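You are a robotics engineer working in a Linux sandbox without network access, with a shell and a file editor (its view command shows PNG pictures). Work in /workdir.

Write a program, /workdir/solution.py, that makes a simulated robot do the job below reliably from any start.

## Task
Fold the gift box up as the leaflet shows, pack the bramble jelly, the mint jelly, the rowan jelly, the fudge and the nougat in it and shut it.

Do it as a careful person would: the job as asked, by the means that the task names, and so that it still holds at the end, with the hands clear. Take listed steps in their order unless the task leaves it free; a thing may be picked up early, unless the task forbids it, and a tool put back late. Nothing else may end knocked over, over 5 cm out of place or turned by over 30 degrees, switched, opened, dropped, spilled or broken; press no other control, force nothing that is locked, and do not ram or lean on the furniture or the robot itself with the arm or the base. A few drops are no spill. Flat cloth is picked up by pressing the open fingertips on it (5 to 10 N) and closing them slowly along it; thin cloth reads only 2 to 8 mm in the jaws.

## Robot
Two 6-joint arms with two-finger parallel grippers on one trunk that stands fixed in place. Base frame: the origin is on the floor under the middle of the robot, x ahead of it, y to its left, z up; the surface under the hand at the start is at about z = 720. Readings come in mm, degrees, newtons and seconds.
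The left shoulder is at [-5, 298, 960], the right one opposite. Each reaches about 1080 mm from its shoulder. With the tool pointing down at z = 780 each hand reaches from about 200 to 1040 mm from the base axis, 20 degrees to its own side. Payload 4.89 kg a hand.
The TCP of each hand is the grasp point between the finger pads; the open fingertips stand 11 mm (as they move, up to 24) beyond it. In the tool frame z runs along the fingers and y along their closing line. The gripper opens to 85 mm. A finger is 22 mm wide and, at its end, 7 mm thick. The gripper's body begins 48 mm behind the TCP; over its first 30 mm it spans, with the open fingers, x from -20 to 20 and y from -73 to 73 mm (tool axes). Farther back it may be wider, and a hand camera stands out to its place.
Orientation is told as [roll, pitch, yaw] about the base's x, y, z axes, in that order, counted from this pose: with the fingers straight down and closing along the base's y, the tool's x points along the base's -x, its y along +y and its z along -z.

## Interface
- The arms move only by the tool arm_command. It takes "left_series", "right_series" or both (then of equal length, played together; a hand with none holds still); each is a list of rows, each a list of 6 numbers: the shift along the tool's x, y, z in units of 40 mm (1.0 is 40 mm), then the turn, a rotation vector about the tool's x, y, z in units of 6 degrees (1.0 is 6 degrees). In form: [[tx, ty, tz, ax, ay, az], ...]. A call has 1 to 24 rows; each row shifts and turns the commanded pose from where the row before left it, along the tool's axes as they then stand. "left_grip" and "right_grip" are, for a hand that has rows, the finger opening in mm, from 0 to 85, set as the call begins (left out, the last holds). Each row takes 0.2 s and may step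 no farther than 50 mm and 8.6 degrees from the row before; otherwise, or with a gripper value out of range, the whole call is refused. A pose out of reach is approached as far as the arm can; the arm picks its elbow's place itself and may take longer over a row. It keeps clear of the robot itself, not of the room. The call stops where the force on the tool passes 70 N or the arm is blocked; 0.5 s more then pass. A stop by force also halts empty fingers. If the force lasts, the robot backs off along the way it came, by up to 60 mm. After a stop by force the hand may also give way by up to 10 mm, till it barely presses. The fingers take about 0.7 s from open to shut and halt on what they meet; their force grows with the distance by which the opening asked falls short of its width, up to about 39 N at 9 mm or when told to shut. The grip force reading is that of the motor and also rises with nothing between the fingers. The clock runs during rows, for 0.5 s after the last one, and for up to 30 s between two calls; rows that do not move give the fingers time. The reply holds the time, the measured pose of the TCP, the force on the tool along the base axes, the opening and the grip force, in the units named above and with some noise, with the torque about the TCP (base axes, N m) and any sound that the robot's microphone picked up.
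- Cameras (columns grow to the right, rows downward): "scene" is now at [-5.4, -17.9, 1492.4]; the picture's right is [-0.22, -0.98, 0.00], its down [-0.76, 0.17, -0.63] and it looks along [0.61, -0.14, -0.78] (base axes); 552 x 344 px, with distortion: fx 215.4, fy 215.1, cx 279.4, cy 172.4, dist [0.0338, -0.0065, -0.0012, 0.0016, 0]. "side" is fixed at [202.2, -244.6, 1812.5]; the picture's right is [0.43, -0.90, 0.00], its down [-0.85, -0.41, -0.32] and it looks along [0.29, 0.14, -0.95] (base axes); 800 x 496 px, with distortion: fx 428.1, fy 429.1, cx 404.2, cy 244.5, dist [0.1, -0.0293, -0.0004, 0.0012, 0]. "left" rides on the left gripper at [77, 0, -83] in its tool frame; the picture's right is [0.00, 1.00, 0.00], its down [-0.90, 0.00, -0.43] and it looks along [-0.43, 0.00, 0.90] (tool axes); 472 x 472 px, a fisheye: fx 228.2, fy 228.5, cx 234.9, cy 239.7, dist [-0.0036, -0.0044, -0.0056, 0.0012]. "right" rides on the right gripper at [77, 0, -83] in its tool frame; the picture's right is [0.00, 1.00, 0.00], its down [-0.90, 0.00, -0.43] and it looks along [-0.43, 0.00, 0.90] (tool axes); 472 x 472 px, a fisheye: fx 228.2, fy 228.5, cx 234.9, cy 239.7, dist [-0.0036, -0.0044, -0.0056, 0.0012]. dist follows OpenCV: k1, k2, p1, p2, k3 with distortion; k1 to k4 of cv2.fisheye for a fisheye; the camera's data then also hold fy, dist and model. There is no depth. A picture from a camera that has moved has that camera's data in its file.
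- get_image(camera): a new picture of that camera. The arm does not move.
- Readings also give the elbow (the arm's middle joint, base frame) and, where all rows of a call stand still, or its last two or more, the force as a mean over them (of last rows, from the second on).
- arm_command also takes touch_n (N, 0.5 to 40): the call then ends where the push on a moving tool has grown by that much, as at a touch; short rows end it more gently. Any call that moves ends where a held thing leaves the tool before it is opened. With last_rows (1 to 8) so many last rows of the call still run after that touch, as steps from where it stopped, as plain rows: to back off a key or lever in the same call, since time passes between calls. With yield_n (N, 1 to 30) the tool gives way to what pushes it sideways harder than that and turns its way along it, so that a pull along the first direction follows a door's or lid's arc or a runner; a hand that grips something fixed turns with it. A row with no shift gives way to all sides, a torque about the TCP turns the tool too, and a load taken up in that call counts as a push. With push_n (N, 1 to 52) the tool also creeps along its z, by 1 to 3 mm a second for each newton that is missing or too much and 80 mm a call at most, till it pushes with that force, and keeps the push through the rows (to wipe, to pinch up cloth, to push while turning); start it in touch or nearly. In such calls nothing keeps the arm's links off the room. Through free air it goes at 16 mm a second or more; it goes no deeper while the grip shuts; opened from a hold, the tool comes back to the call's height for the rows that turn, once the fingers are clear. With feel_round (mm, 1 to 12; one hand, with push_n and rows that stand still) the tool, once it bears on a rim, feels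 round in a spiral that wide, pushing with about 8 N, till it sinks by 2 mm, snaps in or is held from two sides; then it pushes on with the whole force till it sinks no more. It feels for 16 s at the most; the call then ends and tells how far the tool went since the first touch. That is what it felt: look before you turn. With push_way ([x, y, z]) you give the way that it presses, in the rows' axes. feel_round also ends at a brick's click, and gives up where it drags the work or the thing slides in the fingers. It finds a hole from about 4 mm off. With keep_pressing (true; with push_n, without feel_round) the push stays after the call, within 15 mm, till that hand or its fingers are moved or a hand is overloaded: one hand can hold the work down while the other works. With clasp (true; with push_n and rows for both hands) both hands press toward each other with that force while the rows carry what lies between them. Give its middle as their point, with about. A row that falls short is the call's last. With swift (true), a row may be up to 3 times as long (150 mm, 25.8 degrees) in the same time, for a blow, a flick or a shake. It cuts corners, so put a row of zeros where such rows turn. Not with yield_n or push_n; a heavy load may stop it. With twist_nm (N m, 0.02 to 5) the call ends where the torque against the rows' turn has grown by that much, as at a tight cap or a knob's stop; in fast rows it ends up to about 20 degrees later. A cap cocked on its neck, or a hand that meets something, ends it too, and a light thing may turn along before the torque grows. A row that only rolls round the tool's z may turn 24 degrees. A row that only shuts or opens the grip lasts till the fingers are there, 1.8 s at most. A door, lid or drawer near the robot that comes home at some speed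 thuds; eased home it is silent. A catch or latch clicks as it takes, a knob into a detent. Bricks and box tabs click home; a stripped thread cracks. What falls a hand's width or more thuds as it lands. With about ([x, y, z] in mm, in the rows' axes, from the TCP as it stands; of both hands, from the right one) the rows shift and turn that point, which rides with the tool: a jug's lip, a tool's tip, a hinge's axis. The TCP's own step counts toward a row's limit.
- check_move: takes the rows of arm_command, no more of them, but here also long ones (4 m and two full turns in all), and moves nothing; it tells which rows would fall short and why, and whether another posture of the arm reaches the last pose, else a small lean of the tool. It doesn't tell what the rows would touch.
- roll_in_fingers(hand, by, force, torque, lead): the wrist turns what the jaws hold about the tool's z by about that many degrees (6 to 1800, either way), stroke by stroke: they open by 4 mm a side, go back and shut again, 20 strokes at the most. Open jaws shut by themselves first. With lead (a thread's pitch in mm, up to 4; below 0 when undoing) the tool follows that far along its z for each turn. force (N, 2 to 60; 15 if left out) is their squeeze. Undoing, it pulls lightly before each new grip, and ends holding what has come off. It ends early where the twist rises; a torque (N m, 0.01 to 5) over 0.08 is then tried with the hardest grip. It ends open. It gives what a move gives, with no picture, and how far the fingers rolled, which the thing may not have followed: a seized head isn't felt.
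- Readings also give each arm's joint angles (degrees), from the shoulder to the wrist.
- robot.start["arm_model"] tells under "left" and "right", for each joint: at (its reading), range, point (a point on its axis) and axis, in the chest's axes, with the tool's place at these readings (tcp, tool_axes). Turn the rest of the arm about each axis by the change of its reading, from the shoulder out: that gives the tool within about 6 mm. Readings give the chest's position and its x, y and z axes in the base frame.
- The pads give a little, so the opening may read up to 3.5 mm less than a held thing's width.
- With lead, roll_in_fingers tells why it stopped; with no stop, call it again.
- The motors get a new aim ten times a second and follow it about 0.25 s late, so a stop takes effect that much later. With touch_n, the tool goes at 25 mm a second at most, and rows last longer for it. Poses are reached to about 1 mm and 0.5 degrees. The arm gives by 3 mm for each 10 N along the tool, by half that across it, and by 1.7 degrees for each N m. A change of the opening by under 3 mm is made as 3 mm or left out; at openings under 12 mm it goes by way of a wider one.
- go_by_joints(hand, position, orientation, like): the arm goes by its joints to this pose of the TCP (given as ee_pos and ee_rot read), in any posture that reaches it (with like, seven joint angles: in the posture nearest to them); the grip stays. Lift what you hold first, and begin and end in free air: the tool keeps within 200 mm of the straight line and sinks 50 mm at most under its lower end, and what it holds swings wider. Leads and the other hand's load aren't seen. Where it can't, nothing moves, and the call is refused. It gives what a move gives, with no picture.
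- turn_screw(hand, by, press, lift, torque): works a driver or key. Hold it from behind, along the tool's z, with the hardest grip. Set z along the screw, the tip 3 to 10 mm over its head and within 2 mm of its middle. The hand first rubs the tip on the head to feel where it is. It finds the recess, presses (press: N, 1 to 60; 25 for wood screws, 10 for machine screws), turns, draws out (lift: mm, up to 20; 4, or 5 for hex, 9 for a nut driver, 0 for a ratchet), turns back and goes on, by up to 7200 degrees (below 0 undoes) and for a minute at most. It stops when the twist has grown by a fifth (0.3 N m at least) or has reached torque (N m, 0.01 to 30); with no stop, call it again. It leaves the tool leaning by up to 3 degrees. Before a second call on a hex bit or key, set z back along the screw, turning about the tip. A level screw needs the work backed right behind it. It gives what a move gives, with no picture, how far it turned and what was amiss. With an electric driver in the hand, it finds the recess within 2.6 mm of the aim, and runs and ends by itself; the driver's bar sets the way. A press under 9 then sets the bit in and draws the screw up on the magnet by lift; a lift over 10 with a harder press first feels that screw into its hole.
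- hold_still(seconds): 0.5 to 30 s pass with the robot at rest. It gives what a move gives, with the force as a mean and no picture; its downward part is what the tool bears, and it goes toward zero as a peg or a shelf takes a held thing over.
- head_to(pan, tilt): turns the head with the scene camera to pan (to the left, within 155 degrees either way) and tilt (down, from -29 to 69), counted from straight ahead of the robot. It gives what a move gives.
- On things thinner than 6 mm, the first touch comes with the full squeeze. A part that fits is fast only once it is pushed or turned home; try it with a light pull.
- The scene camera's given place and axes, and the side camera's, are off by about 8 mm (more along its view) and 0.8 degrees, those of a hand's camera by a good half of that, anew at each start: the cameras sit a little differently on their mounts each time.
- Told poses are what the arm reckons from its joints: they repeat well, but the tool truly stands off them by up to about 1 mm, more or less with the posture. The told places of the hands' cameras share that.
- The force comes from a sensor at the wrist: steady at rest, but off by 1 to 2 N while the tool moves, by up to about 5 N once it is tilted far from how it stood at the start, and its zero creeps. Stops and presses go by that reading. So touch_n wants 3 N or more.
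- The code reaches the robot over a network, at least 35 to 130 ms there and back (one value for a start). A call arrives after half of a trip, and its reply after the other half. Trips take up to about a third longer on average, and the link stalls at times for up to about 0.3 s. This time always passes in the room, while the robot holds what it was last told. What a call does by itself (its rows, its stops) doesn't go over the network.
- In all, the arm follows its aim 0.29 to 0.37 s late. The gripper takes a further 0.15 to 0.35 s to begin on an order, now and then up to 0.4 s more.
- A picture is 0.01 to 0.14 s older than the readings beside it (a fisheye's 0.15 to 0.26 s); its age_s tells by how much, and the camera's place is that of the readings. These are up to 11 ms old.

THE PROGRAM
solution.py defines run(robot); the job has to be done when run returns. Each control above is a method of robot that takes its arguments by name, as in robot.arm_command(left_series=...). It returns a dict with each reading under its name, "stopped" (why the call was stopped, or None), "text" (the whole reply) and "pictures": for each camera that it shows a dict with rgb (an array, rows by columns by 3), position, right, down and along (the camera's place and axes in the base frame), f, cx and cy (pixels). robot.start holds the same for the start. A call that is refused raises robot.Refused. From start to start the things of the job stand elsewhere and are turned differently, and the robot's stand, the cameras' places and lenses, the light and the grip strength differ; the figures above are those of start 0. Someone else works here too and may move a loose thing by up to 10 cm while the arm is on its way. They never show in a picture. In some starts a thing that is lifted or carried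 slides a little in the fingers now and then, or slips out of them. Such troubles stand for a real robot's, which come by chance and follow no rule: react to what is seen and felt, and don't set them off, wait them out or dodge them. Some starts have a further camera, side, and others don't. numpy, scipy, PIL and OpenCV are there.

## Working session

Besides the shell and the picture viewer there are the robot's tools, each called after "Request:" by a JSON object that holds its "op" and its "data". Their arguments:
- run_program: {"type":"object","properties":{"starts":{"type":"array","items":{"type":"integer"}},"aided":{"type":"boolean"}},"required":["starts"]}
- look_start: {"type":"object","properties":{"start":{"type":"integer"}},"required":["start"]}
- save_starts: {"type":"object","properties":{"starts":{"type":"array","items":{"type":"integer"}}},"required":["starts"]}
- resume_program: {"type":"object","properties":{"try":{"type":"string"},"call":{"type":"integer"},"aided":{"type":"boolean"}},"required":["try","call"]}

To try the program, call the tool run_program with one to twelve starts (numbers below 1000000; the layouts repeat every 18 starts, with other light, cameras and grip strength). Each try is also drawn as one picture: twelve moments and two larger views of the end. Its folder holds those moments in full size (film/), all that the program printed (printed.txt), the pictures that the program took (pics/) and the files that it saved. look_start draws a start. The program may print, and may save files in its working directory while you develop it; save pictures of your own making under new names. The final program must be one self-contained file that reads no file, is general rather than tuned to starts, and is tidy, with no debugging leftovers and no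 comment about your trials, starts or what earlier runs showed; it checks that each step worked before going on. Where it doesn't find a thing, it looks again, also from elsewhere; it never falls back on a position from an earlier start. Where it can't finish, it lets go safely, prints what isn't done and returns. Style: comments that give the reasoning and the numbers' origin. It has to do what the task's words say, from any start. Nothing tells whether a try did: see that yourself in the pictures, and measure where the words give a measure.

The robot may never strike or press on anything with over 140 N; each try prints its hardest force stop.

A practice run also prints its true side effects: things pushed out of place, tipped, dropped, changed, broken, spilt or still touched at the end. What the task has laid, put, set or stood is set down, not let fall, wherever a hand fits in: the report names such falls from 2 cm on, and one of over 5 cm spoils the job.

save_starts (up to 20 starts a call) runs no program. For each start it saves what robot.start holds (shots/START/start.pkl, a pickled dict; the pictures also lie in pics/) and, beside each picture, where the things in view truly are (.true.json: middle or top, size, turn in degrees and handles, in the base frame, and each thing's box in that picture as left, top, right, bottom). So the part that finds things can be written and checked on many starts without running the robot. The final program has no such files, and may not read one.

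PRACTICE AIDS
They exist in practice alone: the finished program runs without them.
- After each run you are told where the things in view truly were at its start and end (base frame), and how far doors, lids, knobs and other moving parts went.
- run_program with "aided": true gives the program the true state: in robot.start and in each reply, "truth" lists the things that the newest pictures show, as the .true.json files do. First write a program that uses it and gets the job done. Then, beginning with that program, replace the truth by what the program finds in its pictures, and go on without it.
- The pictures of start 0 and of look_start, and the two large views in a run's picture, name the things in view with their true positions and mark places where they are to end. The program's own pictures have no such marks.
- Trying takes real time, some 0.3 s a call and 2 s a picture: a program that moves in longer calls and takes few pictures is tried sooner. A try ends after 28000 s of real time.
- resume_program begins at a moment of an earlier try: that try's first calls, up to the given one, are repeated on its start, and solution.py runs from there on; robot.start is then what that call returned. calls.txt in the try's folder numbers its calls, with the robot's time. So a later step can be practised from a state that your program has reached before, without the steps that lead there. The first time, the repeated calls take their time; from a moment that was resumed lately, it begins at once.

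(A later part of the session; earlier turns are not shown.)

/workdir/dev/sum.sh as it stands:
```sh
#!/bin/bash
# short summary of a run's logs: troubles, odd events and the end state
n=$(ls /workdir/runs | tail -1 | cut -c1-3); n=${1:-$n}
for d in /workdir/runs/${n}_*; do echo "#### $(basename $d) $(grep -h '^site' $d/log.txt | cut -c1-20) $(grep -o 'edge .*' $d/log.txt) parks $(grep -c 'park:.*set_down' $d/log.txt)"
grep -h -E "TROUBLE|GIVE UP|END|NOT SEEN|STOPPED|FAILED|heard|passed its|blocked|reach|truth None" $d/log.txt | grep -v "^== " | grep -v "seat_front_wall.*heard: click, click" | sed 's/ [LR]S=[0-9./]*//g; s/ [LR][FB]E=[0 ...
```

Request:
{"op": "run_program", "data": {"starts": [21,23,25,26,28,30,35,18,29,19], "aided": true}}

```text
start 21: the program ran to its end; ended at 1014 s after 535 calls; force stops 0; side effects: none; picture: runs/056_start21/film.png
truly, at the start (base frame, mm): gift box middle [715.0, -112.0, 721.0], turned 4.0 degrees; bramble jelly middle [668.0, -356.0, 741.0], turned -120.0 degrees; gift box inside top [715.0, -110.0, 723.0], turned 4.0 degrees; mint jelly middle [856.0, -330.0, 741.0], turned -174.0 degrees; rowan jelly middle [767.0, -396.0, 741.0], turned 10.0 degrees; fudge middle [610.0, 391.0, 732.0], turned -85.0 degrees; nougat middle [587.0, 277.0, 732.0], turned 139.0 degrees; gift box left front ear middle [602.0, -233.0, 721.0], turned to -0.0 degrees (shut 90.0, open 0.0); gift box left lid wing middle [588.0, 102.0, 721.0], turned to 0.0 degrees (shut 90.0, open 0.0); gift box left back ear middle [586.0, -9.0, 721.0], turned to 0.0 degrees (shut 90.0, open 0.0); gift box lid middle [700.0, 107.0, 721.0], turned to 0.0 degrees (shut 90.0, open 0.0); gift box inner wall middle [728.0, -281.0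, 721.0], turned to -0.0 degrees (shut 90.0, open 0.0); gift box lid flap middle [692.0, 209.0, 721.0], turned to 0.0 degrees (shut 90.0, open 0.0); gift box wall top middle [726.0, -253.0, 721.0], turned to -0.0 degrees (shut 90.0, open 0.0); gift box front wall middle [724.0, -224.0, 721.0], turned to -0.0 degrees (shut 90.0, open 0.0); gift box left side middle [594.0, -121.0, 721.0], turned to 0.0 degrees (shut 90.0, open 0.0)
truly, at the end (base frame, mm): gift box middle [714.0, -124.0, 721.0], turned 1.0 degrees; bramble jelly middle [659.0, -88.0, 744.0], turned -119.0 degrees; gift box inside top [714.0, -122.0, 723.0], turned 1.0 degrees; mint jelly middle [713.0, -86.0, 744.0], turned -172.0 degrees; rowan jelly middle [770.0, -86.0, 744.0], turned 11.0 degrees; nougat middle [747.0, -155.0, 735.0], turned 91.0 degrees; gift box left front ear middle [648.0, -208.0, 747.0], turned to 89.6 degrees (shut 90.0, open 0.0); gift box wall top middle [715.0, -207.0, 772.0], turned to 93.9 degrees (shut 90.0, open 0.0); gift box left lid wing middle [622.0, -121.0, 753.0], turned to 91.3 degrees (shut 90.0, open 0.0); gift box left side middle [617.0, -125.0, 747.0], turned to 89.8 degrees (shut 90.0, open 0.0); gift box lid flap middle [715.0, -199.0, 751.0], turned to 87.1 degrees (shut 90.0, open 0.0); gift box right back ear middle [781.0, -39.0, 747.0], turned to 89.5 degrees (shut 90.0, open 0.0); gift box back wall middle [713.0, -36.0, 747.0], turned to 87.5 degrees (shut 90.0, open 0.0); gift box front wall middle [715.0, -210.0, 747.0], turned to 89.5 degrees (shut 90.0, open 0.0); gift box inner wall middle [715.0, -203.0, 747.0], turned to 85.3 degrees (shut 90.0, open 0.0); gift box lid middle [714.0, -116.0, 772.0], turned to 92.5 degrees (shut 90.0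, open 0.0)
truly, parts that move: gift box left front ear turns from 90 (shut) to 0 (open) degrees: -0 at the start, -4.2 to 136.3 on the way, 89.6 at the end; gift box left lid wing turns from 90 (shut) to 0 (open) degrees: 0 at the start, 0 to 153.8 on the way, 91.3 at the end; gift box left back ear turns from 90 (shut) to 0 (open) degrees: 0 at the start, -4.2 to 147.1 on the way, 87.1 at the end; gift box lid turns from 90 (shut) to 0 (open) degrees: 0 at the start, -2 to 92.5 on the way, 92.5 at the end; gift box inner wall turns from 90 (shut) to 0 (open) degrees: -0 at the start, -0 to 108.6 on the way, 85.3 at the end; gift box lid flap turns from 90 (shut) to 0 (open) degrees: 0 at the start, 0 to 134.7 on the way, 87.1 at the end; gift box wall top turns from 90 (shut) to 0 (open) degrees: -0 at the start, -0 to 96.8 on the way, 93.9 at the end; gift box front wall turns from 90 (shut) to 0 (open) degrees: -0 at the start, -0 to 95.2 on the way, 89.5 at the end

start 23: the program ran to its end; ended at 1098 s after 603 calls; force stops 0; side effects: none; picture: runs/056_start23/film.png
truly, at the start (base frame, mm): gift box middle [651.0, -85.0, 721.0], turned -16.0 degrees; bramble jelly middle [534.0, -313.0, 741.0], turned -77.0 degrees; gift box inside top [651.0, -83.0, 723.0], turned -16.0 degrees; mint jelly middle [660.0, -321.0, 741.0], turned -140.0 degrees; rowan jelly middle [729.0, -427.0, 741.0], turned -149.0 degrees; fudge middle [750.0, 505.0, 732.0], turned 84.0 degrees; nougat middle [727.0, 339.0, 732.0], turned 2.0 degrees; gift box lid flap middle [740.0, 224.0, 721.0], turned to 0.0 degrees (shut 90.0, open 0.0); gift box right front ear middle [737.0, -227.0, 721.0], turned to -0.0 degrees (shut 90.0, open 0.0);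 gift box left lid wing middle [605.0, 160.0, 721.0], turned to 0.0 degrees (shut 90.0, open 0.0); gift box inner wall middle [604.0, -248.0, 721.0], turned to -0.0 degrees (shut 90.0, open 0.0); gift box wall top middle [611.0, -221.0, 721.0], turned to -0.0 degrees (shut 90.0, open 0.0); gift box front wall middle [619.0, -193.0, 721.0], turned to -0.0 degrees (shut 90.0, open 0.0); gift box lid middle [712.0, 126.0, 721.0], turned to 0.0 degrees (shut 90.0, open 0.0); gift box right side middle [768.0, -119.0, 721.0], turned to 0.0 degrees (shut 90.0, open 0.0); gift box left back ear middle [565.0, 56.0, 721.0], turned to 0.0 degrees (shut 90.0, open 0.0)
truly, at the end (base frame, mm): gift box middle [656.0, -7.0, 721.0], turned -2.0 degrees; bramble jelly middle [603.0, 33.0, 744.0], turned -78.0 degrees; gift box inside top [656.0, -6.0, 723.0], turned -2.0 degrees; mint jelly middle [659.0, 32.0, 744.0], turned -142.0 degrees; rowan jelly middle [718.0, 29.0, 744.0], turned -150.0 degrees; fudge middle [622.0, -32.0, 735.0], turned 88.0 degrees; nougat middle [688.0, -39.0, 735.0], turned 87.0 degrees; gift box left front ear middle [586.0, -88.0, 747.0], turned to 89.6 degrees (shut 90.0, open 0.0); gift box wall top middle [653.0, -91.0, 772.0], turned to 93.4 degrees (shut 90.0, open 0.0); gift box left lid wing middle [565.0, 0.0, 753.0], turned to 92.2 degrees (shut 90.0, open 0.0); gift box left side middle [560.0, -3.0, 747.0], turned to 89.7 degrees (shut 90.0, open 0.0); gift box lid flap middle [653.0, -83.0, 751.0], turned to 87.2 degrees (shut 90.0, open 0.0); gift box right back ear middle [728.0, 73.0, 747.0], turned to 89.4 degrees (shut 90.0, open 0.0); gift box back wall middle [660.0, 80.0, 747.0], turned to 87.5 degrees (shut 90.0, open 0.0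); gift box front wall middle [653.0, -94.0, 747.0], turned to 89.5 degrees (shut 90.0, open 0.0); gift box inner wall middle [653.0, -87.0, 747.0], turned to 85.8 degrees (shut 90.0, open 0.0)
truly, parts that move: gift box lid flap turns from 90 (shut) to 0 (open) degrees: 0 at the start, 0 to 134 on the way, 87.2 at the end; gift box right front ear turns from 90 (shut) to 0 (open) degrees: -0 at the start, -0.4 to 139.1 on the way, 89.6 at the end; gift box left lid wing turns from 90 (shut) to 0 (open) degrees: 0 at the start, 0 to 155.2 on the way, 92.2 at the end; gift box inner wall turns from 90 (shut) to 0 (open) degrees: -0 at the start, -0 to 109 on the way, 85.8 at the end; gift box wall top turns from 90 (shut) to 0 (open) degrees: -0 at the start, -0 to 97.2 on the way, 93.4 at the end; gift box front wall turns from 90 (shut) to 0 (open) degrees: -0 at the start, -0 to 95.7 on the way, 89.5 at the end; gift box lid turns from 90 (shut) to 0 (open) degrees: 0 at the start, -2 to 92.4 on the way, 92.4 at the end; gift box right side turns from 90 (shut) to 0 (open) degrees: 0 at the start, 0 to 134.3 on the way, 89.6 at the end

start 25: the program ran to its end; ended at 983 s after 537 calls; force stops 0; side effects: none; picture: runs/056_start25/film.png
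truly, at the start (base frame, mm): gift box middle [748.0, -156.0, 721.0], turned 24.0 degrees; bramble jelly middle [621.0, -339.0, 741.0], turned 102.0 degrees; gift box inside top [747.0, -155.0, 723.0], turned 24.0 degrees; mint jelly middle [781.0, -437.0, 741.0], turned 7.0 degrees; rowan jelly middle [851.0, -392.0, 741.0], turned 159.0 degrees; fudge middle [779.0, 363.0, 732.0], turned -37.0 degrees; nougat middle [898.0, 295.0, 732.0], turned -10.0 degrees; gift box left front ear middle [681.0, -309.0, 721.0], turned to -0.0 degrees (shut 90.0, open 0.0); gift box left side middle [636.0, -206.0, 721.0], turned to 0.0 degrees (shut 90.0, open 0.0); gift box lid flap middle [618.0, 138.0, 721.0], turned to 0.0 degrees (shut 90.0, open 0.0); gift box left lid wing middle [555.0, 2.0, 721.0], turned to 0.0 degrees (shut 90.0, open 0.0); gift box lid middle [659.0, 44.0, 721.0], turned to -0.0 degrees (shut 90.0, open 0.0); gift box left back ear middle [591.0, -103.0, 721.0], turned to 0.0 degrees (shut 90.0, open 0.0); gift box front wall middle [793.0, -259.0, 721.0], turned to -0.0 degrees (shut 90.0, open 0.0); gift box wall top middle [805.0, -286.0, 721.0], turned to -0.0 degrees (shut 90.0, open 0.0); gift box inner wall middle [816.0, -312.0, 721.0], turned to -0.0 degrees (shut 90.0, open 0.0)
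truly, at the end (base frame, mm): gift box middle [737.0, -109.0, 721.0], turned 0.0 degrees; bramble jelly middle [681.0, -74.0, 744.0], turned 103.0 degrees; gift box inside top [737.0, -107.0, 723.0], turned 0.0 degrees; mint jelly middle [739.0, -71.0, 744.0], turned 8.0 degrees; rowan jelly middle [796.0, -71.0, 744.0], turned 160.0 degrees; fudge middle [700.0, -140.0, 735.0], turned -90.0 degrees; nougat middle [767.0, -143.0, 735.0], turned -89.0 degrees; gift box left front ear middle [670.0, -193.0, 747.0], turned to 89.6 degrees (shut 90.0, open 0.0); gift box wall top middle [738.0, -192.0, 772.0], turned to 93.9 degrees (shut 90.0, open 0.0); gift box left lid wing middle [645.0, -105.0, 752.0], turned to 89.8 degrees (shut 90.0, open 0.0); gift box left side middle [640.0, -109.0, 747.0], turned to 89.8 degrees (shut 90.0, open 0.0); gift box right back ear middle [804.0, -25.0, 747.0], turned to 89.5 degrees (shut 90.0, open 0.0); gift box back wall middle [736.0, -21.0, 747.0], turned to 87.6 degrees (shut 90.0, open 0.0); gift box lid flap middle [738.0, -184.0, 750.0], turned to 86.7 degrees (shut 90.0, open 0.0); gift box front wall middle [738.0, -195.0, 747.0], turned to 89.5 degrees (shut 90.0, open 0.0); gift box inner wall middle [738.0, -188.0, 747.0], turned to 85.3 degrees (shut 90.0, open 0.0)
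truly, parts that move: gift box left front ear turns from 90 (shut) to 0 (open) degrees: -0 at the start, -2.1 to 141.7 on the way, 89.6 at the end; gift box left side turns from 90 (shut) to 0 (open) degrees: 0 at the start, 0 to 135.4 on the way, 89.8 at the end; gift box lid flap turns from 90 (shut) to 0 (open) degrees: 0 at the start, 0 to 136.3 on the way, 86.7 at the end; gift box left lid wing turns from 90 (shut) to 0 (open) degrees: 0 at the start, 0 to 151.3 on the way, 89.8 at the end; gift box lid turns from 90 (shut) to 0 (open) degrees: -0 at the start, -2.1 to 93.2 on the way, 93.1 at the end; gift box left back ear turns from 90 (shut) to 0 (open) degrees: 0 at the start, -2.1 to 151.1 on the way, 89.5 at the end; gift box front wall turns from 90 (shut) to 0 (open) degrees: -0 at the start, -0 to 96.1 on the way, 89.5 at the end; gift box wall top turns from 90 (shut) to 0 (open) degrees: -0 at the start, -0 to 96.9 on the way, 93.9 at the end

start 26: the program ran to its end; ended at 1037 s after 549 calls; force stops 0; side effects: none; picture: runs/056_start26/film.png
truly, at the start (base frame, mm): gift box middle [681.0, -118.0, 721.0], turned 4.0 degrees; bramble jelly middle [603.0, -516.0, 741.0], turned 145.0 degrees; gift box inside top [681.0, -117.0, 723.0], turned 4.0 degrees; mint jelly middle [887.0, -340.0, 741.0], turned -55.0 degrees; rowan jelly middle [692.0, -399.0, 741.0], turned -157.0 degrees; fudge middle [920.0, 265.0, 732.0], turned -22.0 degrees; nougat middle [756.0, 344.0, 732.0], turned 180.0 degrees; gift box lid flap middle [661.0, 203.0, 721.0], turned to 0.0 degrees (shut 90.0, open 0.0); gift box lid middle [667.0, 100.0, 721.0], turned to 0.0 degrees (shut 90.0, open 0.0); gift box left lid wing middle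 [555.0, 97.0, 721.0], turned to 0.0 degrees (shut 90.0, open 0.0); gift box right lid wing middle [778.0, 111.0, 721.0], turned to 0.0 degrees (shut 90.0, open 0.0); gift box back wall middle [674.0, -6.0, 721.0], turned to -0.0 degrees (shut 90.0, open 0.0); gift box left front ear middle [566.0, -238.0, 721.0], turned to -0.0 degrees (shut 90.0, open 0.0); gift box left back ear middle [552.0, -14.0, 721.0], turned to 0.0 degrees (shut 90.0, open 0.0); gift box right back ear middle [796.0, 1.0, 721.0], turned to 0.0 degrees (shut 90.0, open 0.0); gift box left side middle [559.0, -126.0, 721.0], turned to 0.0 degrees (shut 90.0, open 0.0)
truly, at the end (base frame, mm): gift box middle [710.0, -125.0, 721.0], turned 1.0 degrees; bramble jelly middle [655.0, -88.0, 744.0], turned 146.0 degrees; gift box inside top [710.0, -123.0, 723.0], turned 1.0 degrees; mint jelly middle [709.0, -87.0, 744.0], turned -53.0 degrees; rowan jelly middle [768.0, -86.0, 744.0], turned -160.0 degrees; fudge middle [679.0, -154.0, 735.0], turned -89.0 degrees; nougat middle [744.0, -154.0, 735.0], turned -90.0 degrees; gift box left front ear middle [643.0, -209.0, 747.0], turned to 89.6 degrees (shut 90.0, open 0.0); gift box wall top middle [711.0, -208.0, 772.0], turned to 92.6 degrees (shut 90.0, open 0.0); gift box left lid wing middle [619.0, -122.0, 753.0], turned to 92.1 degrees (shut 90.0, open 0.0); gift box left side middle [613.0, -126.0, 747.0], turned to 89.6 degrees (shut 90.0, open 0.0); gift box lid flap middle [711.0, -200.0, 752.0], turned to 87.5 degrees (shut 90.0, open 0.0); gift box right back ear middle [777.0, -41.0, 747.0], turned to 89.4 degrees (shut 90.0, open 0.0); gift box front wall middle [711.0, -212.0, 747.0], turned to 89.5 degrees (shut 90.0, open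 0.0); gift box back wall middle [709.0, -37.0, 747.0], turned to 87.5 degrees (shut 90.0, open 0.0); gift box inner wall middle [711.0, -204.0, 747.0], turned to 86.6 degrees (shut 90.0, open 0.0)
truly, parts that move: gift box lid flap turns from 90 (shut) to 0 (open) degrees: 0 at the start, 0 to 133.9 on the way, 87.5 at the end; gift box lid turns from 90 (shut) to 0 (open) degrees: 0 at the start, -2 to 92.3 on the way, 92.1 at the end; gift box left lid wing turns from 90 (shut) to 0 (open) degrees: 0 at the start, 0 to 155.1 on the way, 92.1 at the end; gift box right lid wing turns from 90 (shut) to 0 (open) degrees: 0 at the start, 0 to 153.2 on the way, 91 at the end; gift box back wall turns from 90 (shut) to 0 (open) degrees: -0 at the start, -0.2 to 87.5 on the way, 87.5 at the end; gift box left front ear turns from 90 (shut) to 0 (open) degrees: -0 at the start, -2.7 to 139.9 on the way, 89.6 at the end; gift box left back ear turns from 90 (shut) to 0 (open) degrees: 0 at the start, -2.7 to 146.4 on the way, 86.8 at the end; gift box right back ear turns from 90 (shut) to 0 (open) degrees: 0 at the start, -0.4 to 146.8 on the way, 89.4 at the end

start 28: the program ran to its end; ended at 1012 s after 551 calls; force stops 0; side effects: none; picture: runs/056_start28/film.png
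truly, at the start (base frame, mm): gift box middle [667.0, -80.0, 721.0], turned 27.0 degrees; bramble jelly middle [592.0, -433.0, 741.0], turned 179.0 degrees; gift box inside top [666.0, -78.0, 723.0], turned 27.0 degrees; mint jelly middle [729.0, -502.0, 741.0], turned 74.0 degrees; rowan jelly middle [513.0, -271.0, 741.0], turned 109.0 degrees; fudge middle [655.0, 289.0, 732.0], turned -168.0 degrees; nougat middle [887.0, 341.0, 732.0], turned 138.0 degrees; gift box right lid wing middle [666.0, 170.0, 721.0], turned to 0.0 degrees (shut 90.0, open 0.0); gift box right back ear middle [725.0, 75.0, 721.0], turned to 0.0 degrees (shut 90.0, open 0.0); gift box lid flap middle [522.0, 208.0, 721.0], turned to 0.0 degrees (shut 90.0, open 0.0); gift box lid middle [568.0, 116.0, 721.0], turned to -0.0 degrees (shut 90.0, open 0.0); gift box left front ear middle [609.0, -235.0, 721.0], turned to -0.0 degrees (shut 90.0, open 0.0); gift box inner wall middle [743.0, -231.0, 721.0], turned to -0.0 degrees (shut 90.0, open 0.0); gift box wall top middle [730.0, -206.0, 721.0], turned to -0.0 degrees (shut 90.0, open 0.0); gift box front wall middle [717.0, -180.0, 721.0], turned to -0.0 degrees (shut 90.0, open 0.0); leaflet middle [983.0, 47.0, 853.0], turned -88.0 degrees
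truly, at the end (base frame, mm): gift box middle [666.0, -80.0, 721.0], turned 0.0 degrees; bramble jelly middle [610.0, -43.0, 744.0], turned -180.0 degrees; gift box inside top [666.0, -78.0, 723.0], turned 0.0 degrees; mint jelly middle [668.0, -42.0, 744.0], turned 74.0 degrees; rowan jelly middle [725.0, -41.0, 744.0], turned 109.0 degrees; fudge middle [632.0, -107.0, 735.0], turned -90.0 degrees; nougat middle [698.0, -113.0, 735.0], turned 90.0 degrees; gift box left front ear middle [599.0, -164.0, 747.0], turned to 89.6 degrees (shut 90.0, open 0.0); gift box wall top middle [666.0, -163.0, 772.0], turned to 91.5 degrees (shut 90.0, open 0.0); gift box left lid wing middle [574.0, -77.0, 753.0], turned to 92.3 degrees (shut 90.0, open 0.0); gift box left side middle [569.0, -80.0, 747.0], turned to 89.5 degrees (shut 90.0, open 0.0); gift box lid flap middle [666.0, -155.0, 753.0], turned to 87.6 degrees (shut 90.0, open 0.0); gift box right back ear middle [733.0, 4.0, 747.0], turned to 89.4 degrees (shut 90.0, open 0.0); gift box back wall middle [665.0, 8.0, 747.0], turned to 87.5 degrees (shut 90.0, open 0.0); gift box front wall middle [666.0, -167.0, 747.0], turned to 89.4 degrees (shut 90.0, open 0.0); gift box inner wall middle [666.0, -159.0, 747.0], turned to 87.7 degrees (shut 90.0, open 0.0)
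truly, parts that move: gift box right lid wing turns from 90 (shut) to 0 (open) degrees: 0 at the start, 0 to 154.6 on the way, 91.8 at the end; gift box right back ear turns from 90 (shut) to 0 (open) degrees: 0 at the start, -2.5 to 146.8 on the way, 89.4 at the end; gift box lid flap turns from 90 (shut) to 0 (open) degrees: 0 at the start, 0 to 134.6 on the way, 87.6 at the end; gift box lid turns from 90 (shut) to 0 (open) degrees: -0 at the start, -1.8 to 92.1 on the way, 92 at the end; gift box left front ear turns from 90 (shut) to 0 (open) degrees: -0 at the start, -2.2 to 140.4 on the way, 89.6 at the end; gift box inner wall turns from 90 (shut) to 0 (open) degrees: -0 at the start, -0 to 109 on the way, 87.7 at the end; gift box wall top turns from 90 (shut) to 0 (open) degrees: -0 at the start, -0 to 91.6 on the way, 91.5 at the end; gift box front wall turns from 90 (shut) to 0 (open) degrees: -0 at the start, -0 to 95.6 on the way, 89.4 at the end

start 30: the program ran to its end; ended at 1050 s after 595 calls; force stops 0; side effects: none; picture: runs/056_start30/film.png
truly, at the start (base frame, mm): gift box middle [661.0, -46.0, 721.0], turned 3.0 degrees; bramble jelly middle [672.0, -350.0, 741.0], turned 75.0 degrees; gift box inside top [661.0, -44.0, 723.0], turned 3.0 degrees; mint jelly middle [580.0, -340.0, 741.0], turned -20.0 degrees; rowan jelly middle [832.0, -399.0, 741.0], turned -95.0 degrees; fudge middle [610.0, 478.0, 732.0], turned -22.0 degrees; nougat middle [743.0, 338.0, 732.0], turned -72.0 degrees; gift box left lid wing middle [538.0, 171.0, 721.0], turned to 0.0 degrees (shut 90.0, open 0.0); gift box lid middle [650.0, 173.0, 721.0], turned to 0.0 degrees (shut 90.0, open 0.0); gift box left back ear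 middle [534.0, 60.0, 721.0], turned to 0.0 degrees (shut 90.0, open 0.0); gift box inner wall middle [670.0, -215.0, 721.0], turned to -0.0 degrees (shut 90.0, open 0.0); gift box lid flap middle [645.0, 276.0, 721.0], turned to 0.0 degrees (shut 90.0, open 0.0); gift box wall top middle [668.0, -186.0, 721.0], turned to -0.0 degrees (shut 90.0, open 0.0); gift box back wall middle [655.0, 67.0, 721.0], turned to -0.0 degrees (shut 90.0, open 0.0); gift box front wall middle [667.0, -158.0, 721.0], turned to -0.0 degrees (shut 90.0, open 0.0); gift box right front ear middle [789.0, -152.0, 721.0], turned to -0.0 degrees (shut 90.0, open 0.0)
truly, at the end (base frame, mm): gift box middle [685.0, -86.0, 721.0], turned 0.0 degrees; bramble jelly middle [632.0, -50.0, 744.0], turned 88.0 degrees; gift box inside top [685.0, -84.0, 723.0], turned 0.0 degrees; mint jelly middle [686.0, -49.0, 744.0], turned -19.0 degrees; nougat middle [718.0, -116.0, 735.0], turned -89.0 degrees; gift box left front ear middle [619.0, -170.0, 747.0], turned to 89.6 degrees (shut 90.0, open 0.0); gift box wall top middle [686.0, -169.0, 772.0], turned to 93.6 degrees (shut 90.0, open 0.0); gift box left lid wing middle [594.0, -83.0, 754.0], turned to 92.4 degrees (shut 90.0, open 0.0); gift box left side middle [589.0, -86.0, 747.0], turned to 89.7 degrees (shut 90.0, open 0.0); gift box lid flap middle [686.0, -161.0, 753.0], turned to 87.7 degrees (shut 90.0, open 0.0); gift box right back ear middle [753.0, -2.0, 747.0], turned to 89.4 degrees (shut 90.0, open 0.0); gift box back wall middle [685.0, 2.0, 747.0], turned to 87.5 degrees (shut 90.0, open 0.0); gift box front wall middle [686.0, -173.0, 747.0], turned to 89.5 degrees (shut 90.0, open 0.0); gift box inner wall middle [686.0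, -166.0, 747.0], turned to 85.6 degrees (shut 90.0, open 0.0); gift box lid middle [685.0, -79.0, 773.0], turned to 91.9 degrees (shut 90.0, open 0.0); gift box left back ear middle [617.0, -3.0, 747.0], turned to 89.4 degrees (shut 90.0, open 0.0)
truly, parts that move: gift box left lid wing turns from 90 (shut) to 0 (open) degrees: 0 at the start, 0 to 155.6 on the way, 92.4 at the end; gift box lid turns from 90 (shut) to 0 (open) degrees: 0 at the start, -2.1 to 92 on the way, 91.9 at the end; gift box left back ear turns from 90 (shut) to 0 (open) degrees: 0 at the start, -3.7 to 149.2 on the way, 89.4 at the end; gift box inner wall turns from 90 (shut) to 0 (open) degrees: -0 at the start, -0 to 109.1 on the way, 85.6 at the end; gift box lid flap turns from 90 (shut) to 0 (open) degrees: 0 at the start, 0 to 136.5 on the way, 87.7 at the end; gift box wall top turns from 90 (shut) to 0 (open) degrees: -0 at the start, -0 to 93.8 on the way, 93.6 at the end; gift box back wall turns from 90 (shut) to 0 (open) degrees: -0 at the start, -0.2 to 87.5 on the way, 87.5 at the end; gift box front wall turns from 90 (shut) to 0 (open) degrees: -0 at the start, -0 to 95.7 on the way, 89.5 at the end

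start 35: the program ran to its end; ended at 935 s after 517 calls; force stops 0; side effects: none; picture: runs/056_start35/film.png
truly, at the start (base frame, mm): gift box middle [714.0, -151.0, 721.0], turned -12.0 degrees; bramble jelly middle [890.0, -393.0, 741.0], turned 79.0 degrees; gift box inside top [714.0, -149.0, 723.0], turned -12.0 degrees; mint jelly middle [605.0, -444.0, 741.0], turned 64.0 degrees; rowan jelly middle [723.0, -414.0, 741.0], turned 7.0 degrees; fudge middle [657.0, 393.0, 732.0], turned 6.0 degrees; nougat middle [901.0, 219.0, 732.0], turned 142.0 degrees; gift box inner wall middle [680.0, -317.0, 721.0], turned to -0.0 degrees (shut 90.0, open 0.0); gift box left lid wing middle [649.0, 90.0, 721.0], turned to 0.0 degrees (shut 90.0, open 0.0); gift box wall top middle [686.0, -289.0, 721.0], turned to -0.0 degrees (shut 90.0, open 0.0); gift box front wall middle [692.0, -261.0, 721.0], turned to -0.0 degrees (shut 90.0, open 0.0); gift box left front ear middle [572.0, -236.0, 721.0], turned to -0.0 degrees (shut 90.0, open 0.0); gift box left back ear middle [617.0, -17.0, 721.0], turned to 0.0 degrees (shut 90.0, open 0.0); gift box right front ear middle [811.0, -285.0, 721.0], turned to -0.0 degrees (shut 90.0, open 0.0); gift box lid middle [758.0, 64.0, 721.0], turned to 0.0 degrees (shut 90.0, open 0.0); gift box lid flap middle [779.0, 164.0, 721.0], turned to 0.0 degrees (shut 90.0, open 0.0)
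truly, at the end (base frame, mm): gift box middle [698.0, -131.0, 721.0], turned -1.0 degrees; bramble jelly middle [644.0, -93.0, 744.0], turned 78.0 degrees; gift box inside top [698.0, -129.0, 723.0], turned -1.0 degrees; mint jelly middle [700.0, -93.0, 744.0], turned 64.0 degrees; rowan jelly middle [756.0, -93.0, 744.0], turned 7.0 degrees; fudge middle [664.0, -157.0, 735.0], turned 89.0 degrees; nougat middle [731.0, -164.0, 735.0], turned 90.0 degrees; gift box left front ear middle [630.0, -214.0, 747.0], turned to 89.6 degrees (shut 90.0, open 0.0); gift box wall top middle [697.0, -215.0, 772.0], turned to 93.7 degrees (shut 90.0, open 0.0); gift box left lid wing middle [607.0, -126.0, 753.0], turned to 92.0 degrees (shut 90.0, open 0.0); gift box left side middle [602.0, -130.0, 747.0], turned to 89.7 degrees (shut 90.0, open 0.0); gift box lid flap middle [697.0, -206.0, 752.0], turned to 87.5 degrees (shut 90.0, open 0.0); gift box right back ear middle [768.0, -48.0, 747.0], turned to 89.4 degrees (shut 90.0, open 0.0); gift box front wall middle [697.0, -218.0, 747.0], turned to 89.5 degrees (shut 90.0, open 0.0); gift box inner wall middle [697.0, -211.0, 747.0], turned to 85.5 degrees (shut 90.0, open 0.0); gift box back wall middle [700.0, -43.0, 747.0], turned to 87.5 degrees (shut 90.0, open 0.0)
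truly, parts that move: gift box inner wall turns from 90 (shut) to 0 (open) degrees: -0 at the start, -0 to 109 on the way, 85.5 at the end; gift box left lid wing turns from 90 (shut) to 0 (open) degrees: 0 at the start, 0 to 154.9 on the way, 92 at the end; gift box wall top turns from 90 (shut) to 0 (open) degrees: -0 at the start, -0 to 97.4 on the way, 93.7 at the end; gift box front wall turns from 90 (shut) to 0 (open) degrees: -0 at the start, -0 to 96.1 on the way, 89.5 at the end; gift box left front ear turns from 90 (shut) to 0 (open) degrees: -0 at the start, -2.5 to 142.3 on the way, 89.6 at the end; gift box left back ear turns from 90 (shut) to 0 (open) degrees: 0 at the start, -2.5 to 146.2 on the way, 86.5 at the end; gift box right front ear turns from 90 (shut) to 0 (open) degrees: -0 at the start, -1.1 to 137.3 on the way, 89.6 at the end; gift box lid turns from 90 (shut) to 0 (open) degrees: 0 at the start, -2.1 to 92.2 on the way, 92.2 at the end

start 18: the program ran to its end; ended at 1153 s after 646 calls; force stops 0; side effects: none; picture: runs/056_start18/film.png
truly, at the start (base frame, mm): gift box middle [659.0, -186.0, 721.0], turned -24.0 degrees; bramble jelly middle [562.0, -589.0, 741.0], turned -60.0 degrees; gift box inside top [660.0, -184.0, 723.0], turned -24.0 degrees; mint jelly middle [779.0, -501.0, 741.0], turned -50.0 degrees; rowan jelly middle [479.0, -495.0, 741.0], turned 26.0 degrees; fudge middle [589.0, 305.0, 732.0], turned -144.0 degrees; nougat middle [477.0, 268.0, 732.0], turned 178.0 degrees; gift box left lid wing middle [647.0, 63.0, 721.0], turned to 0.0 degrees (shut 90.0, open 0.0); gift box lid flap middle [789.0, 108.0, 721.0], turned to 0.0 degrees (shut 90.0, open 0.0); gift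 box lid middle [748.0, 15.0, 721.0], turned to 0.0 degrees (shut 90.0, open 0.0); gift box left back ear middle [593.0, -34.0, 721.0], turned to 0.0 degrees (shut 90.0, open 0.0); gift box inner wall middle [591.0, -341.0, 721.0], turned to -0.0 degrees (shut 90.0, open 0.0); gift box back wall middle [705.0, -83.0, 721.0], turned to -0.0 degrees (shut 90.0, open 0.0); gift box wall top middle [602.0, -315.0, 721.0], turned to -0.0 degrees (shut 90.0, open 0.0); gift box right lid wing middle [852.0, -27.0, 721.0], turned to 0.0 degrees (shut 90.0, open 0.0); gift box front wall middle [614.0, -289.0, 721.0], turned to -0.0 degrees (shut 90.0, open 0.0)
truly, at the end (base frame, mm): gift box middle [657.0, -162.0, 721.0], turned -2.0 degrees; bramble jelly middle [605.0, -126.0, 744.0], turned -62.0 degrees; gift box inside top [657.0, -160.0, 723.0], turned -2.0 degrees; mint jelly middle [660.0, -126.0, 744.0], turned -52.0 degrees; rowan jelly middle [714.0, -128.0, 744.0], turned 22.0 degrees; fudge middle [623.0, -191.0, 735.0], turned -92.0 degrees; nougat middle [687.0, -190.0, 735.0], turned -92.0 degrees; gift box left front ear middle [587.0, -243.0, 747.0], turned to 89.6 degrees (shut 90.0, open 0.0); gift box wall top middle [654.0, -246.0, 772.0], turned to 92.4 degrees (shut 90.0, open 0.0); gift box left lid wing middle [566.0, -155.0, 752.0], turned to 91.5 degrees (shut 90.0, open 0.0); gift box left side middle [561.0, -159.0, 747.0], turned to 89.6 degrees (shut 90.0, open 0.0); gift box right back ear middle [728.0, -81.0, 747.0], turned to 89.4 degrees (shut 90.0, open 0.0); gift box lid flap middle [655.0, -237.0, 750.0], turned to 86.7 degrees (shut 90.0, open 0.0); gift box back wall middle [660.0, -74.0, 747.0], turned to 87.6 degrees (shut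 90.0, open 0.0); gift box front wall middle [654.0, -249.0, 747.0], turned to 89.5 degrees (shut 90.0, open 0.0); gift box inner wall middle [655.0, -242.0, 747.0], turned to 86.8 degrees (shut 90.0, open 0.0)
truly, parts that move: gift box left lid wing turns from 90 (shut) to 0 (open) degrees: 0 at the start, 0 to 154.2 on the way, 91.5 at the end; gift box lid flap turns from 90 (shut) to 0 (open) degrees: 0 at the start, 0 to 135 on the way, 86.7 at the end; gift box lid turns from 90 (shut) to 0 (open) degrees: 0 at the start, -2.7 to 93.1 on the way, 93 at the end; gift box left back ear turns from 90 (shut) to 0 (open) degrees: 0 at the start, -1.6 to 150.1 on the way, 89.1 at the end; gift box inner wall turns from 90 (shut) to 0 (open) degrees: -0 at the start, -0 to 108.2 on the way, 86.8 at the end; gift box back wall turns from 90 (shut) to 0 (open) degrees: -0 at the start, -0.1 to 87.6 on the way, 87.6 at the end; gift box wall top turns from 90 (shut) to 0 (open) degrees: -0 at the start, -0 to 94.9 on the way, 92.4 at the end; gift box right lid wing turns from 90 (shut) to 0 (open) degrees: 0 at the start, 0 to 154 on the way, 91.4 at the end

start 29: the program ran to its end; ended at 996 s after 561 calls; force stops 0; side effects: none; picture: runs/056_start29/film.png
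truly, at the start (base frame, mm): gift box middle [630.0, -29.0, 721.0], turned 32.0 degrees; bramble jelly middle [634.0, -435.0, 741.0], turned 129.0 degrees; gift box inside top [629.0, -28.0, 723.0], turned 32.0 degrees; mint jelly middle [882.0, -152.0, 741.0], turned -57.0 degrees; rowan jelly middle [786.0, -330.0, 741.0], turned -51.0 degrees; fudge middle [788.0, 468.0, 732.0], turned -179.0 degrees; nougat middle [582.0, 485.0, 732.0], turned 58.0 degrees; gift box right lid wing middle [607.0, 219.0, 721.0], turned to 0.0 degrees (shut 90.0, open 0.0); leaflet middle [928.0, 161.0, 853.0], turned -82.0 degrees; gift box right back ear middle [674.0, 130.0, 721.0], turned to 0.0 degrees (shut 90.0, open 0.0); gift box left front ear middle [586.0, -189.0, 721.0], turned to -0.0 degrees (shut 90.0, open 0.0); gift box lid middle [514.0, 157.0, 721.0], turned to -0.0 degrees (shut 90.0, open 0.0); gift box inner wall middle [720.0, -173.0, 721.0], turned to -0.0 degrees (shut 90.0, open 0.0); gift box wall top middle [705.0, -149.0, 721.0], turned to -0.0 degrees (shut 90.0, open 0.0); gift box right side middle [734.0, 36.0, 721.0], turned to 0.0 degrees (shut 90.0, open 0.0); gift box front wall middle [690.0, -124.0, 721.0], turned to -0.0 degrees (shut 90.0, open 0.0)
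truly, at the end (base frame, mm): gift box middle [615.0, -37.0, 721.0], turned 2.0 degrees; bramble jelly middle [557.0, -3.0, 744.0], turned 135.0 degrees; gift box inside top [615.0, -35.0, 723.0], turned 2.0 degrees; mint jelly middle [615.0, 0.0, 744.0], turned -55.0 degrees; rowan jelly middle [673.0, 3.0, 744.0], turned -48.0 degrees; fudge middle [582.0, -63.0, 735.0], turned -88.0 degrees; nougat middle [649.0, -62.0, 735.0], turned 92.0 degrees; gift box left front ear middle [551.0, -123.0, 747.0], turned to 89.6 degrees (shut 90.0, open 0.0); gift box wall top middle [618.0, -121.0, 772.0], turned to 91.9 degrees (shut 90.0, open 0.0); gift box left lid wing middle [524.0, -37.0, 753.0], turned to 91.0 degrees (shut 90.0, open 0.0); gift box left side middle [519.0, -41.0, 747.0], turned to 89.5 degrees (shut 90.0, open 0.0); gift box lid flap middle [618.0, -112.0, 753.0], turned to 87.7 degrees (shut 90.0, open 0.0); gift box right back ear middle [680.0, 49.0, 747.0], turned to 89.4 degrees (shut 90.0, open 0.0); gift box back wall middle [612.0, 51.0, 747.0], turned to 87.5 degrees (shut 90.0, open 0.0); gift box front wall middle [618.0, -124.0, 747.0], turned to 89.4 degrees (shut 90.0, open 0.0); gift box inner wall middle [618.0, -117.0, 747.0], turned to 87.3 degrees (shut 90.0, open 0.0)
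truly, parts that move: gift box right lid wing turns from 90 (shut) to 0 (open) degrees: 0 at the start, 0 to 154.8 on the way, 91.9 at the end; gift box right back ear turns from 90 (shut) to 0 (open) degrees: 0 at the start, -2.1 to 144.9 on the way, 89.4 at the end; gift box left front ear turns from 90 (shut) to 0 (open) degrees: -0 at the start, -1.6 to 139.5 on the way, 89.6 at the end; gift box lid turns from 90 (shut) to 0 (open) degrees: -0 at the start, -1.8 to 92 on the way, 91.9 at the end; gift box inner wall turns from 90 (shut) to 0 (open) degrees: -0 at the start, -0 to 109.1 on the way, 87.3 at the end; gift box wall top turns from 90 (shut) to 0 (open) degrees: -0 at the start, -0 to 97.2 on the way, 91.9 at the end; gift box right side turns from 90 (shut) to 0 (open) degrees: 0 at the start, 0 to 135.4 on the way, 89.4 at the end; gift box front wall turns from 90 (shut) to 0 (open) degrees: -0 at the start, -0 to 96.2 on the way, 89.4 at the end

start 19: the program ran to its end; ended at 1107 s after 637 calls; force stops 0; side effects: none; picture: runs/056_start19/film.png
truly, at the start (base frame, mm): gift box middle [795.0, -129.0, 721.0], turned -173.0 degrees; bramble jelly middle [562.0, -370.0, 741.0], turned 142.0 degrees; gift box inside top [796.0, -131.0, 723.0], turned -173.0 degrees; mint jelly middle [577.0, -502.0, 741.0], turned -63.0 degrees; rowan jelly middle [699.0, -539.0, 741.0], turned 79.0 degrees; fudge middle [791.0, 159.0, 732.0], turned 4.0 degrees; nougat middle [629.0, 180.0, 732.0], turned 96.0 degrees; gift box right front ear middle [661.0, -32.0, 721.0], turned to -0.0 degrees (shut 90.0, open 0.0); gift box right lid wing middle [710.0, -363.0, 721.0], turned to 0.0 degrees (shut 90.0, open 0.0);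 gift box inner wall middle [776.0, 39.0, 721.0], turned to -0.0 degrees (shut 90.0, open 0.0); gift box right back ear middle [687.0, -254.0, 721.0], turned to 0.0 degrees (shut 90.0, open 0.0); gift box wall top middle [779.0, 11.0, 721.0], turned to -0.0 degrees (shut 90.0, open 0.0); gift box front wall middle [783.0, -18.0, 721.0], turned to -0.0 degrees (shut 90.0, open 0.0); gift box lid flap middle [832.0, -449.0, 721.0], turned to 0.0 degrees (shut 90.0, open 0.0); gift box right side middle [674.0, -143.0, 721.0], turned to 0.0 degrees (shut 90.0, open 0.0)
truly, at the end (base frame, mm): gift box middle [716.0, 60.0, 721.0], turned -180.0 degrees; bramble jelly middle [661.0, 21.0, 744.0], turned 138.0 degrees; gift box inside top [716.0, 58.0, 723.0], turned -180.0 degrees; mint jelly middle [717.0, 23.0, 744.0], turned -63.0 degrees; rowan jelly middle [772.0, 24.0, 744.0], turned 79.0 degrees; fudge middle [683.0, 90.0, 735.0], turned 91.0 degrees; nougat middle [749.0, 90.0, 735.0], turned 92.0 degrees; gift box right front ear middle [648.0, 143.0, 747.0], turned to 89.6 degrees (shut 90.0, open 0.0); gift box wall top middle [716.0, 144.0, 772.0], turned to 92.9 degrees (shut 90.0, open 0.0); gift box right lid wing middle [625.0, 56.0, 752.0], turned to 91.6 degrees (shut 90.0, open 0.0); gift box right side middle [619.0, 60.0, 747.0], turned to 89.6 degrees (shut 90.0, open 0.0); gift box left back ear middle [784.0, -23.0, 747.0], turned to 89.4 degrees (shut 90.0, open 0.0); gift box lid flap middle [716.0, 135.0, 750.0], turned to 86.7 degrees (shut 90.0, open 0.0); gift box front wall middle [716.0, 147.0, 747.0], turned to 89.5 degrees (shut 90.0, open 0.0); gift box back wall middle [716.0, -28.0, 747.0], turned to 87.6 degrees (shut 90.0, open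 0.0); gift box inner wall middle [716.0, 140.0, 747.0], turned to 86.3 degrees (shut 90.0, open 0.0)
truly, parts that move: gift box right front ear turns from 90 (shut) to 0 (open) degrees: -0 at the start, -3.1 to 140.8 on the way, 89.6 at the end; gift box right lid wing turns from 90 (shut) to 0 (open) degrees: 0 at the start, 0 to 154.4 on the way, 91.6 at the end; gift box inner wall turns from 90 (shut) to 0 (open) degrees: -0 at the start, -0 to 109.4 on the way, 86.3 at the end; gift box right back ear turns from 90 (shut) to 0 (open) degrees: 0 at the start, -3 to 146.6 on the way, 86.5 at the end; gift box wall top turns from 90 (shut) to 0 (open) degrees: -0 at the start, -0 to 93.6 on the way, 92.9 at the end; gift box front wall turns from 90 (shut) to 0 (open) degrees: -0 at the start, -0 to 96.5 on the way, 89.5 at the end; gift box lid flap turns from 90 (shut) to 0 (open) degrees: 0 at the start, 0 to 134 on the way, 86.7 at the end; gift box right side turns from 90 (shut) to 0 (open) degrees: 0 at the start, 0 to 136 on the way, 89.6 at the end
```

```bash
cd /workdir; dev/sum.sh
```

```text
#### 056_start18 site 658.0 -150 moun edge 426.0 [] parks 2
   hold[426] fud a1 y36 l0>0 t0 w=38.4 g=0.1 z=826.3 F[-0.9 -0.3 -0.5] STOPPED
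TROUBLE pack the fudge : the fudge is not in the fingers ['pack:1322', 'bring:1238', '_ch:1872', 'check_hold:1234']
TROUBLE pack the fudge : the fudge is not in the fingers ['pack:1317', 'take:1288', 'pick:1226', '_ch:1872', 'check_hold:1234']
   TT[646] END FW=89.5 WT=92.4 IW=86.8 BW=87.6 LW=91.5 FL=86.7 lF[-0.6 -0.2 -0.5] rF[-1.4  0.3  1.1]
BW=86 LID=93/93
#### 056_start19 site 716.0 60 mounts edge 526.0 [] parks 2
TROUBLE lay the blank within reach : the fudge is not in the fingers ['make_room:1084', 'put_aside:1295', 'take:1288', 'pick:1226', '_ch:1872', 'check_hold:1234']
   hold[538] nou a1 y-84 l0>0 t0 w=38.1 g=0.1 z=827.8 F[ 0.9  0.5 -0.7] STOPPED
TROUBLE pack the nougat : the nougat is not in the fingers ['pack:1322', 'bring:1238', '_ch:1872', 'check_hold:1234']
   TT[637] END FW=89.5 WT=92.9 IW=86.3 BW=87.6 RW=91.6 FL=86.7 lF[-0.8 -0.6 -1.7] rF[0.3 0.3 0.3]
BW=88 LID=91/93
#### 056_start21 site 710.0 -120 moun edge 526.0 [] parks 1
   TT[535] END FW=89.5 WT=93.9 IW=85.3 BW=87.5 LW=91.3 FL=87.1 lF[ 0.8  1.1 -0.2] rF[-0.3 -0.9  0.9]
BW=87 LID=92/92
#### 056_start23 site 660.0 0 mounts  edge 476.0 [] parks 1
TROUBLE lay the blank within reach : the nougat is not in the fingers ['make_room:1084', 'put_aside:1295', 'take:1288', 'pick:1226', '_ch:1872', 'check_hold:1234']
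   spot[67] min NOT SEEN truth {'name': 'mint jelly', 'centre': [660.0, -321.0, 741.0], 'size': [43.0, 43.0, 42.0], 'yaw': -140.0, 'tilt': 0, 'foot_top_z': [720.0, 762.0]}
TROUBLE lay the blank within reach : the mint jelly is no longer where it was ['make_room:1084', 'put_aside:1295', 'take:1288', 'pick:1213']
   TT[603] END FW=89.5 WT=93.4 IW=85.8 BW=87.5 LW=92.2 FL=87.2 lF[ 1.5 -0.7 -0.1] rF[-0.3  0.  -0.3]
BW=86 LID=90/92
#### 056_start25 site 736.0 -100 moun edge 570.0 [] parks 0
   TT[537] END FW=89.5 WT=93.9 IW=85.3 BW=87.6 LW=89.8 FL=86.7 lF[-0.1 -0.4  0.2] rF[ 0.4  1.  -0.3]
BW=87 LID=91/93
#### 056_start26 site 716.0 -120 moun edge 526.0 [] parks 0
TROUBLE fold up the lid's wings and flap : the right wing does not stay folded ['wings_and_flap:1699', 'verify:1425']
   TT[549] END FW=89.5 WT=92.6 IW=86.6 BW=87.5 LW=92.1 FL=87.5 lF[-1.2 -0.8 -0.5] rF[-1.8  0.4 -1. ]
BW=87 LID=90/92
#### 056_start28 site 666.0 -80 mount edge 476.0 [] parks 1
   TT[551] END FW=89.4 WT=91.5 IW=87.7 BW=87.5 LW=92.3 FL=87.6 lF[ 0.1 -0.4  0.5] rF[-0.7  0.9 -0.7]
BW=87 LID=90/92
#### 056_start29 site 614.0 -30 mount edge 424.0 [] parks 0
   hold[413] row a1 y0 l0>0 t0 w=31.3 g=0.0 z=829.4 F[-0.5  0.2 -0.4] STOPPED
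TROUBLE pack the rowan jelly : the rowan jelly is not in the fingers ['pack:1317', 'take:1288', 'pick:1228', '_ch:1872', 'check_hold:1234']
   TT[561] END FW=89.4 WT=91.9 IW=87.3 BW=87.5 LW=91.0 FL=87.7 lF[-0.4  0.3 -0.8] rF[-0.5  1.8 -0.3]
BW=87 LID=90/92
#### 056_start30 site 690.0 -80 mount edge 524.0 [] parks 2
TROUBLE fold up the sides : the bramble jelly is not in the fingers ['sides:1496', 'prepare:1417', 'make_room:1084', 'put_aside:1295', 'take:1288', 'pick:1226', '_ch:1872', 'check_hold:1234'
   TT[595] END FW=89.5 WT=93.6 IW=85.6 BW=87.5 LW=92.4 FL=87.7 lF[-0.5  0.7  0.2] rF[ 0.  -1.1  0.6]
BW=87 LID=89/92
#### 056_start35 site 698.0 -130 moun edge 526.0 [] parks 0
   TT[517] END FW=89.5 WT=93.7 IW=85.5 BW=87.5 LW=92.0 FL=87.5 lF[-0.6  0.3 -0.1] rF[-2.9  1.6  0.6]
BW=87 LID=90/92
```

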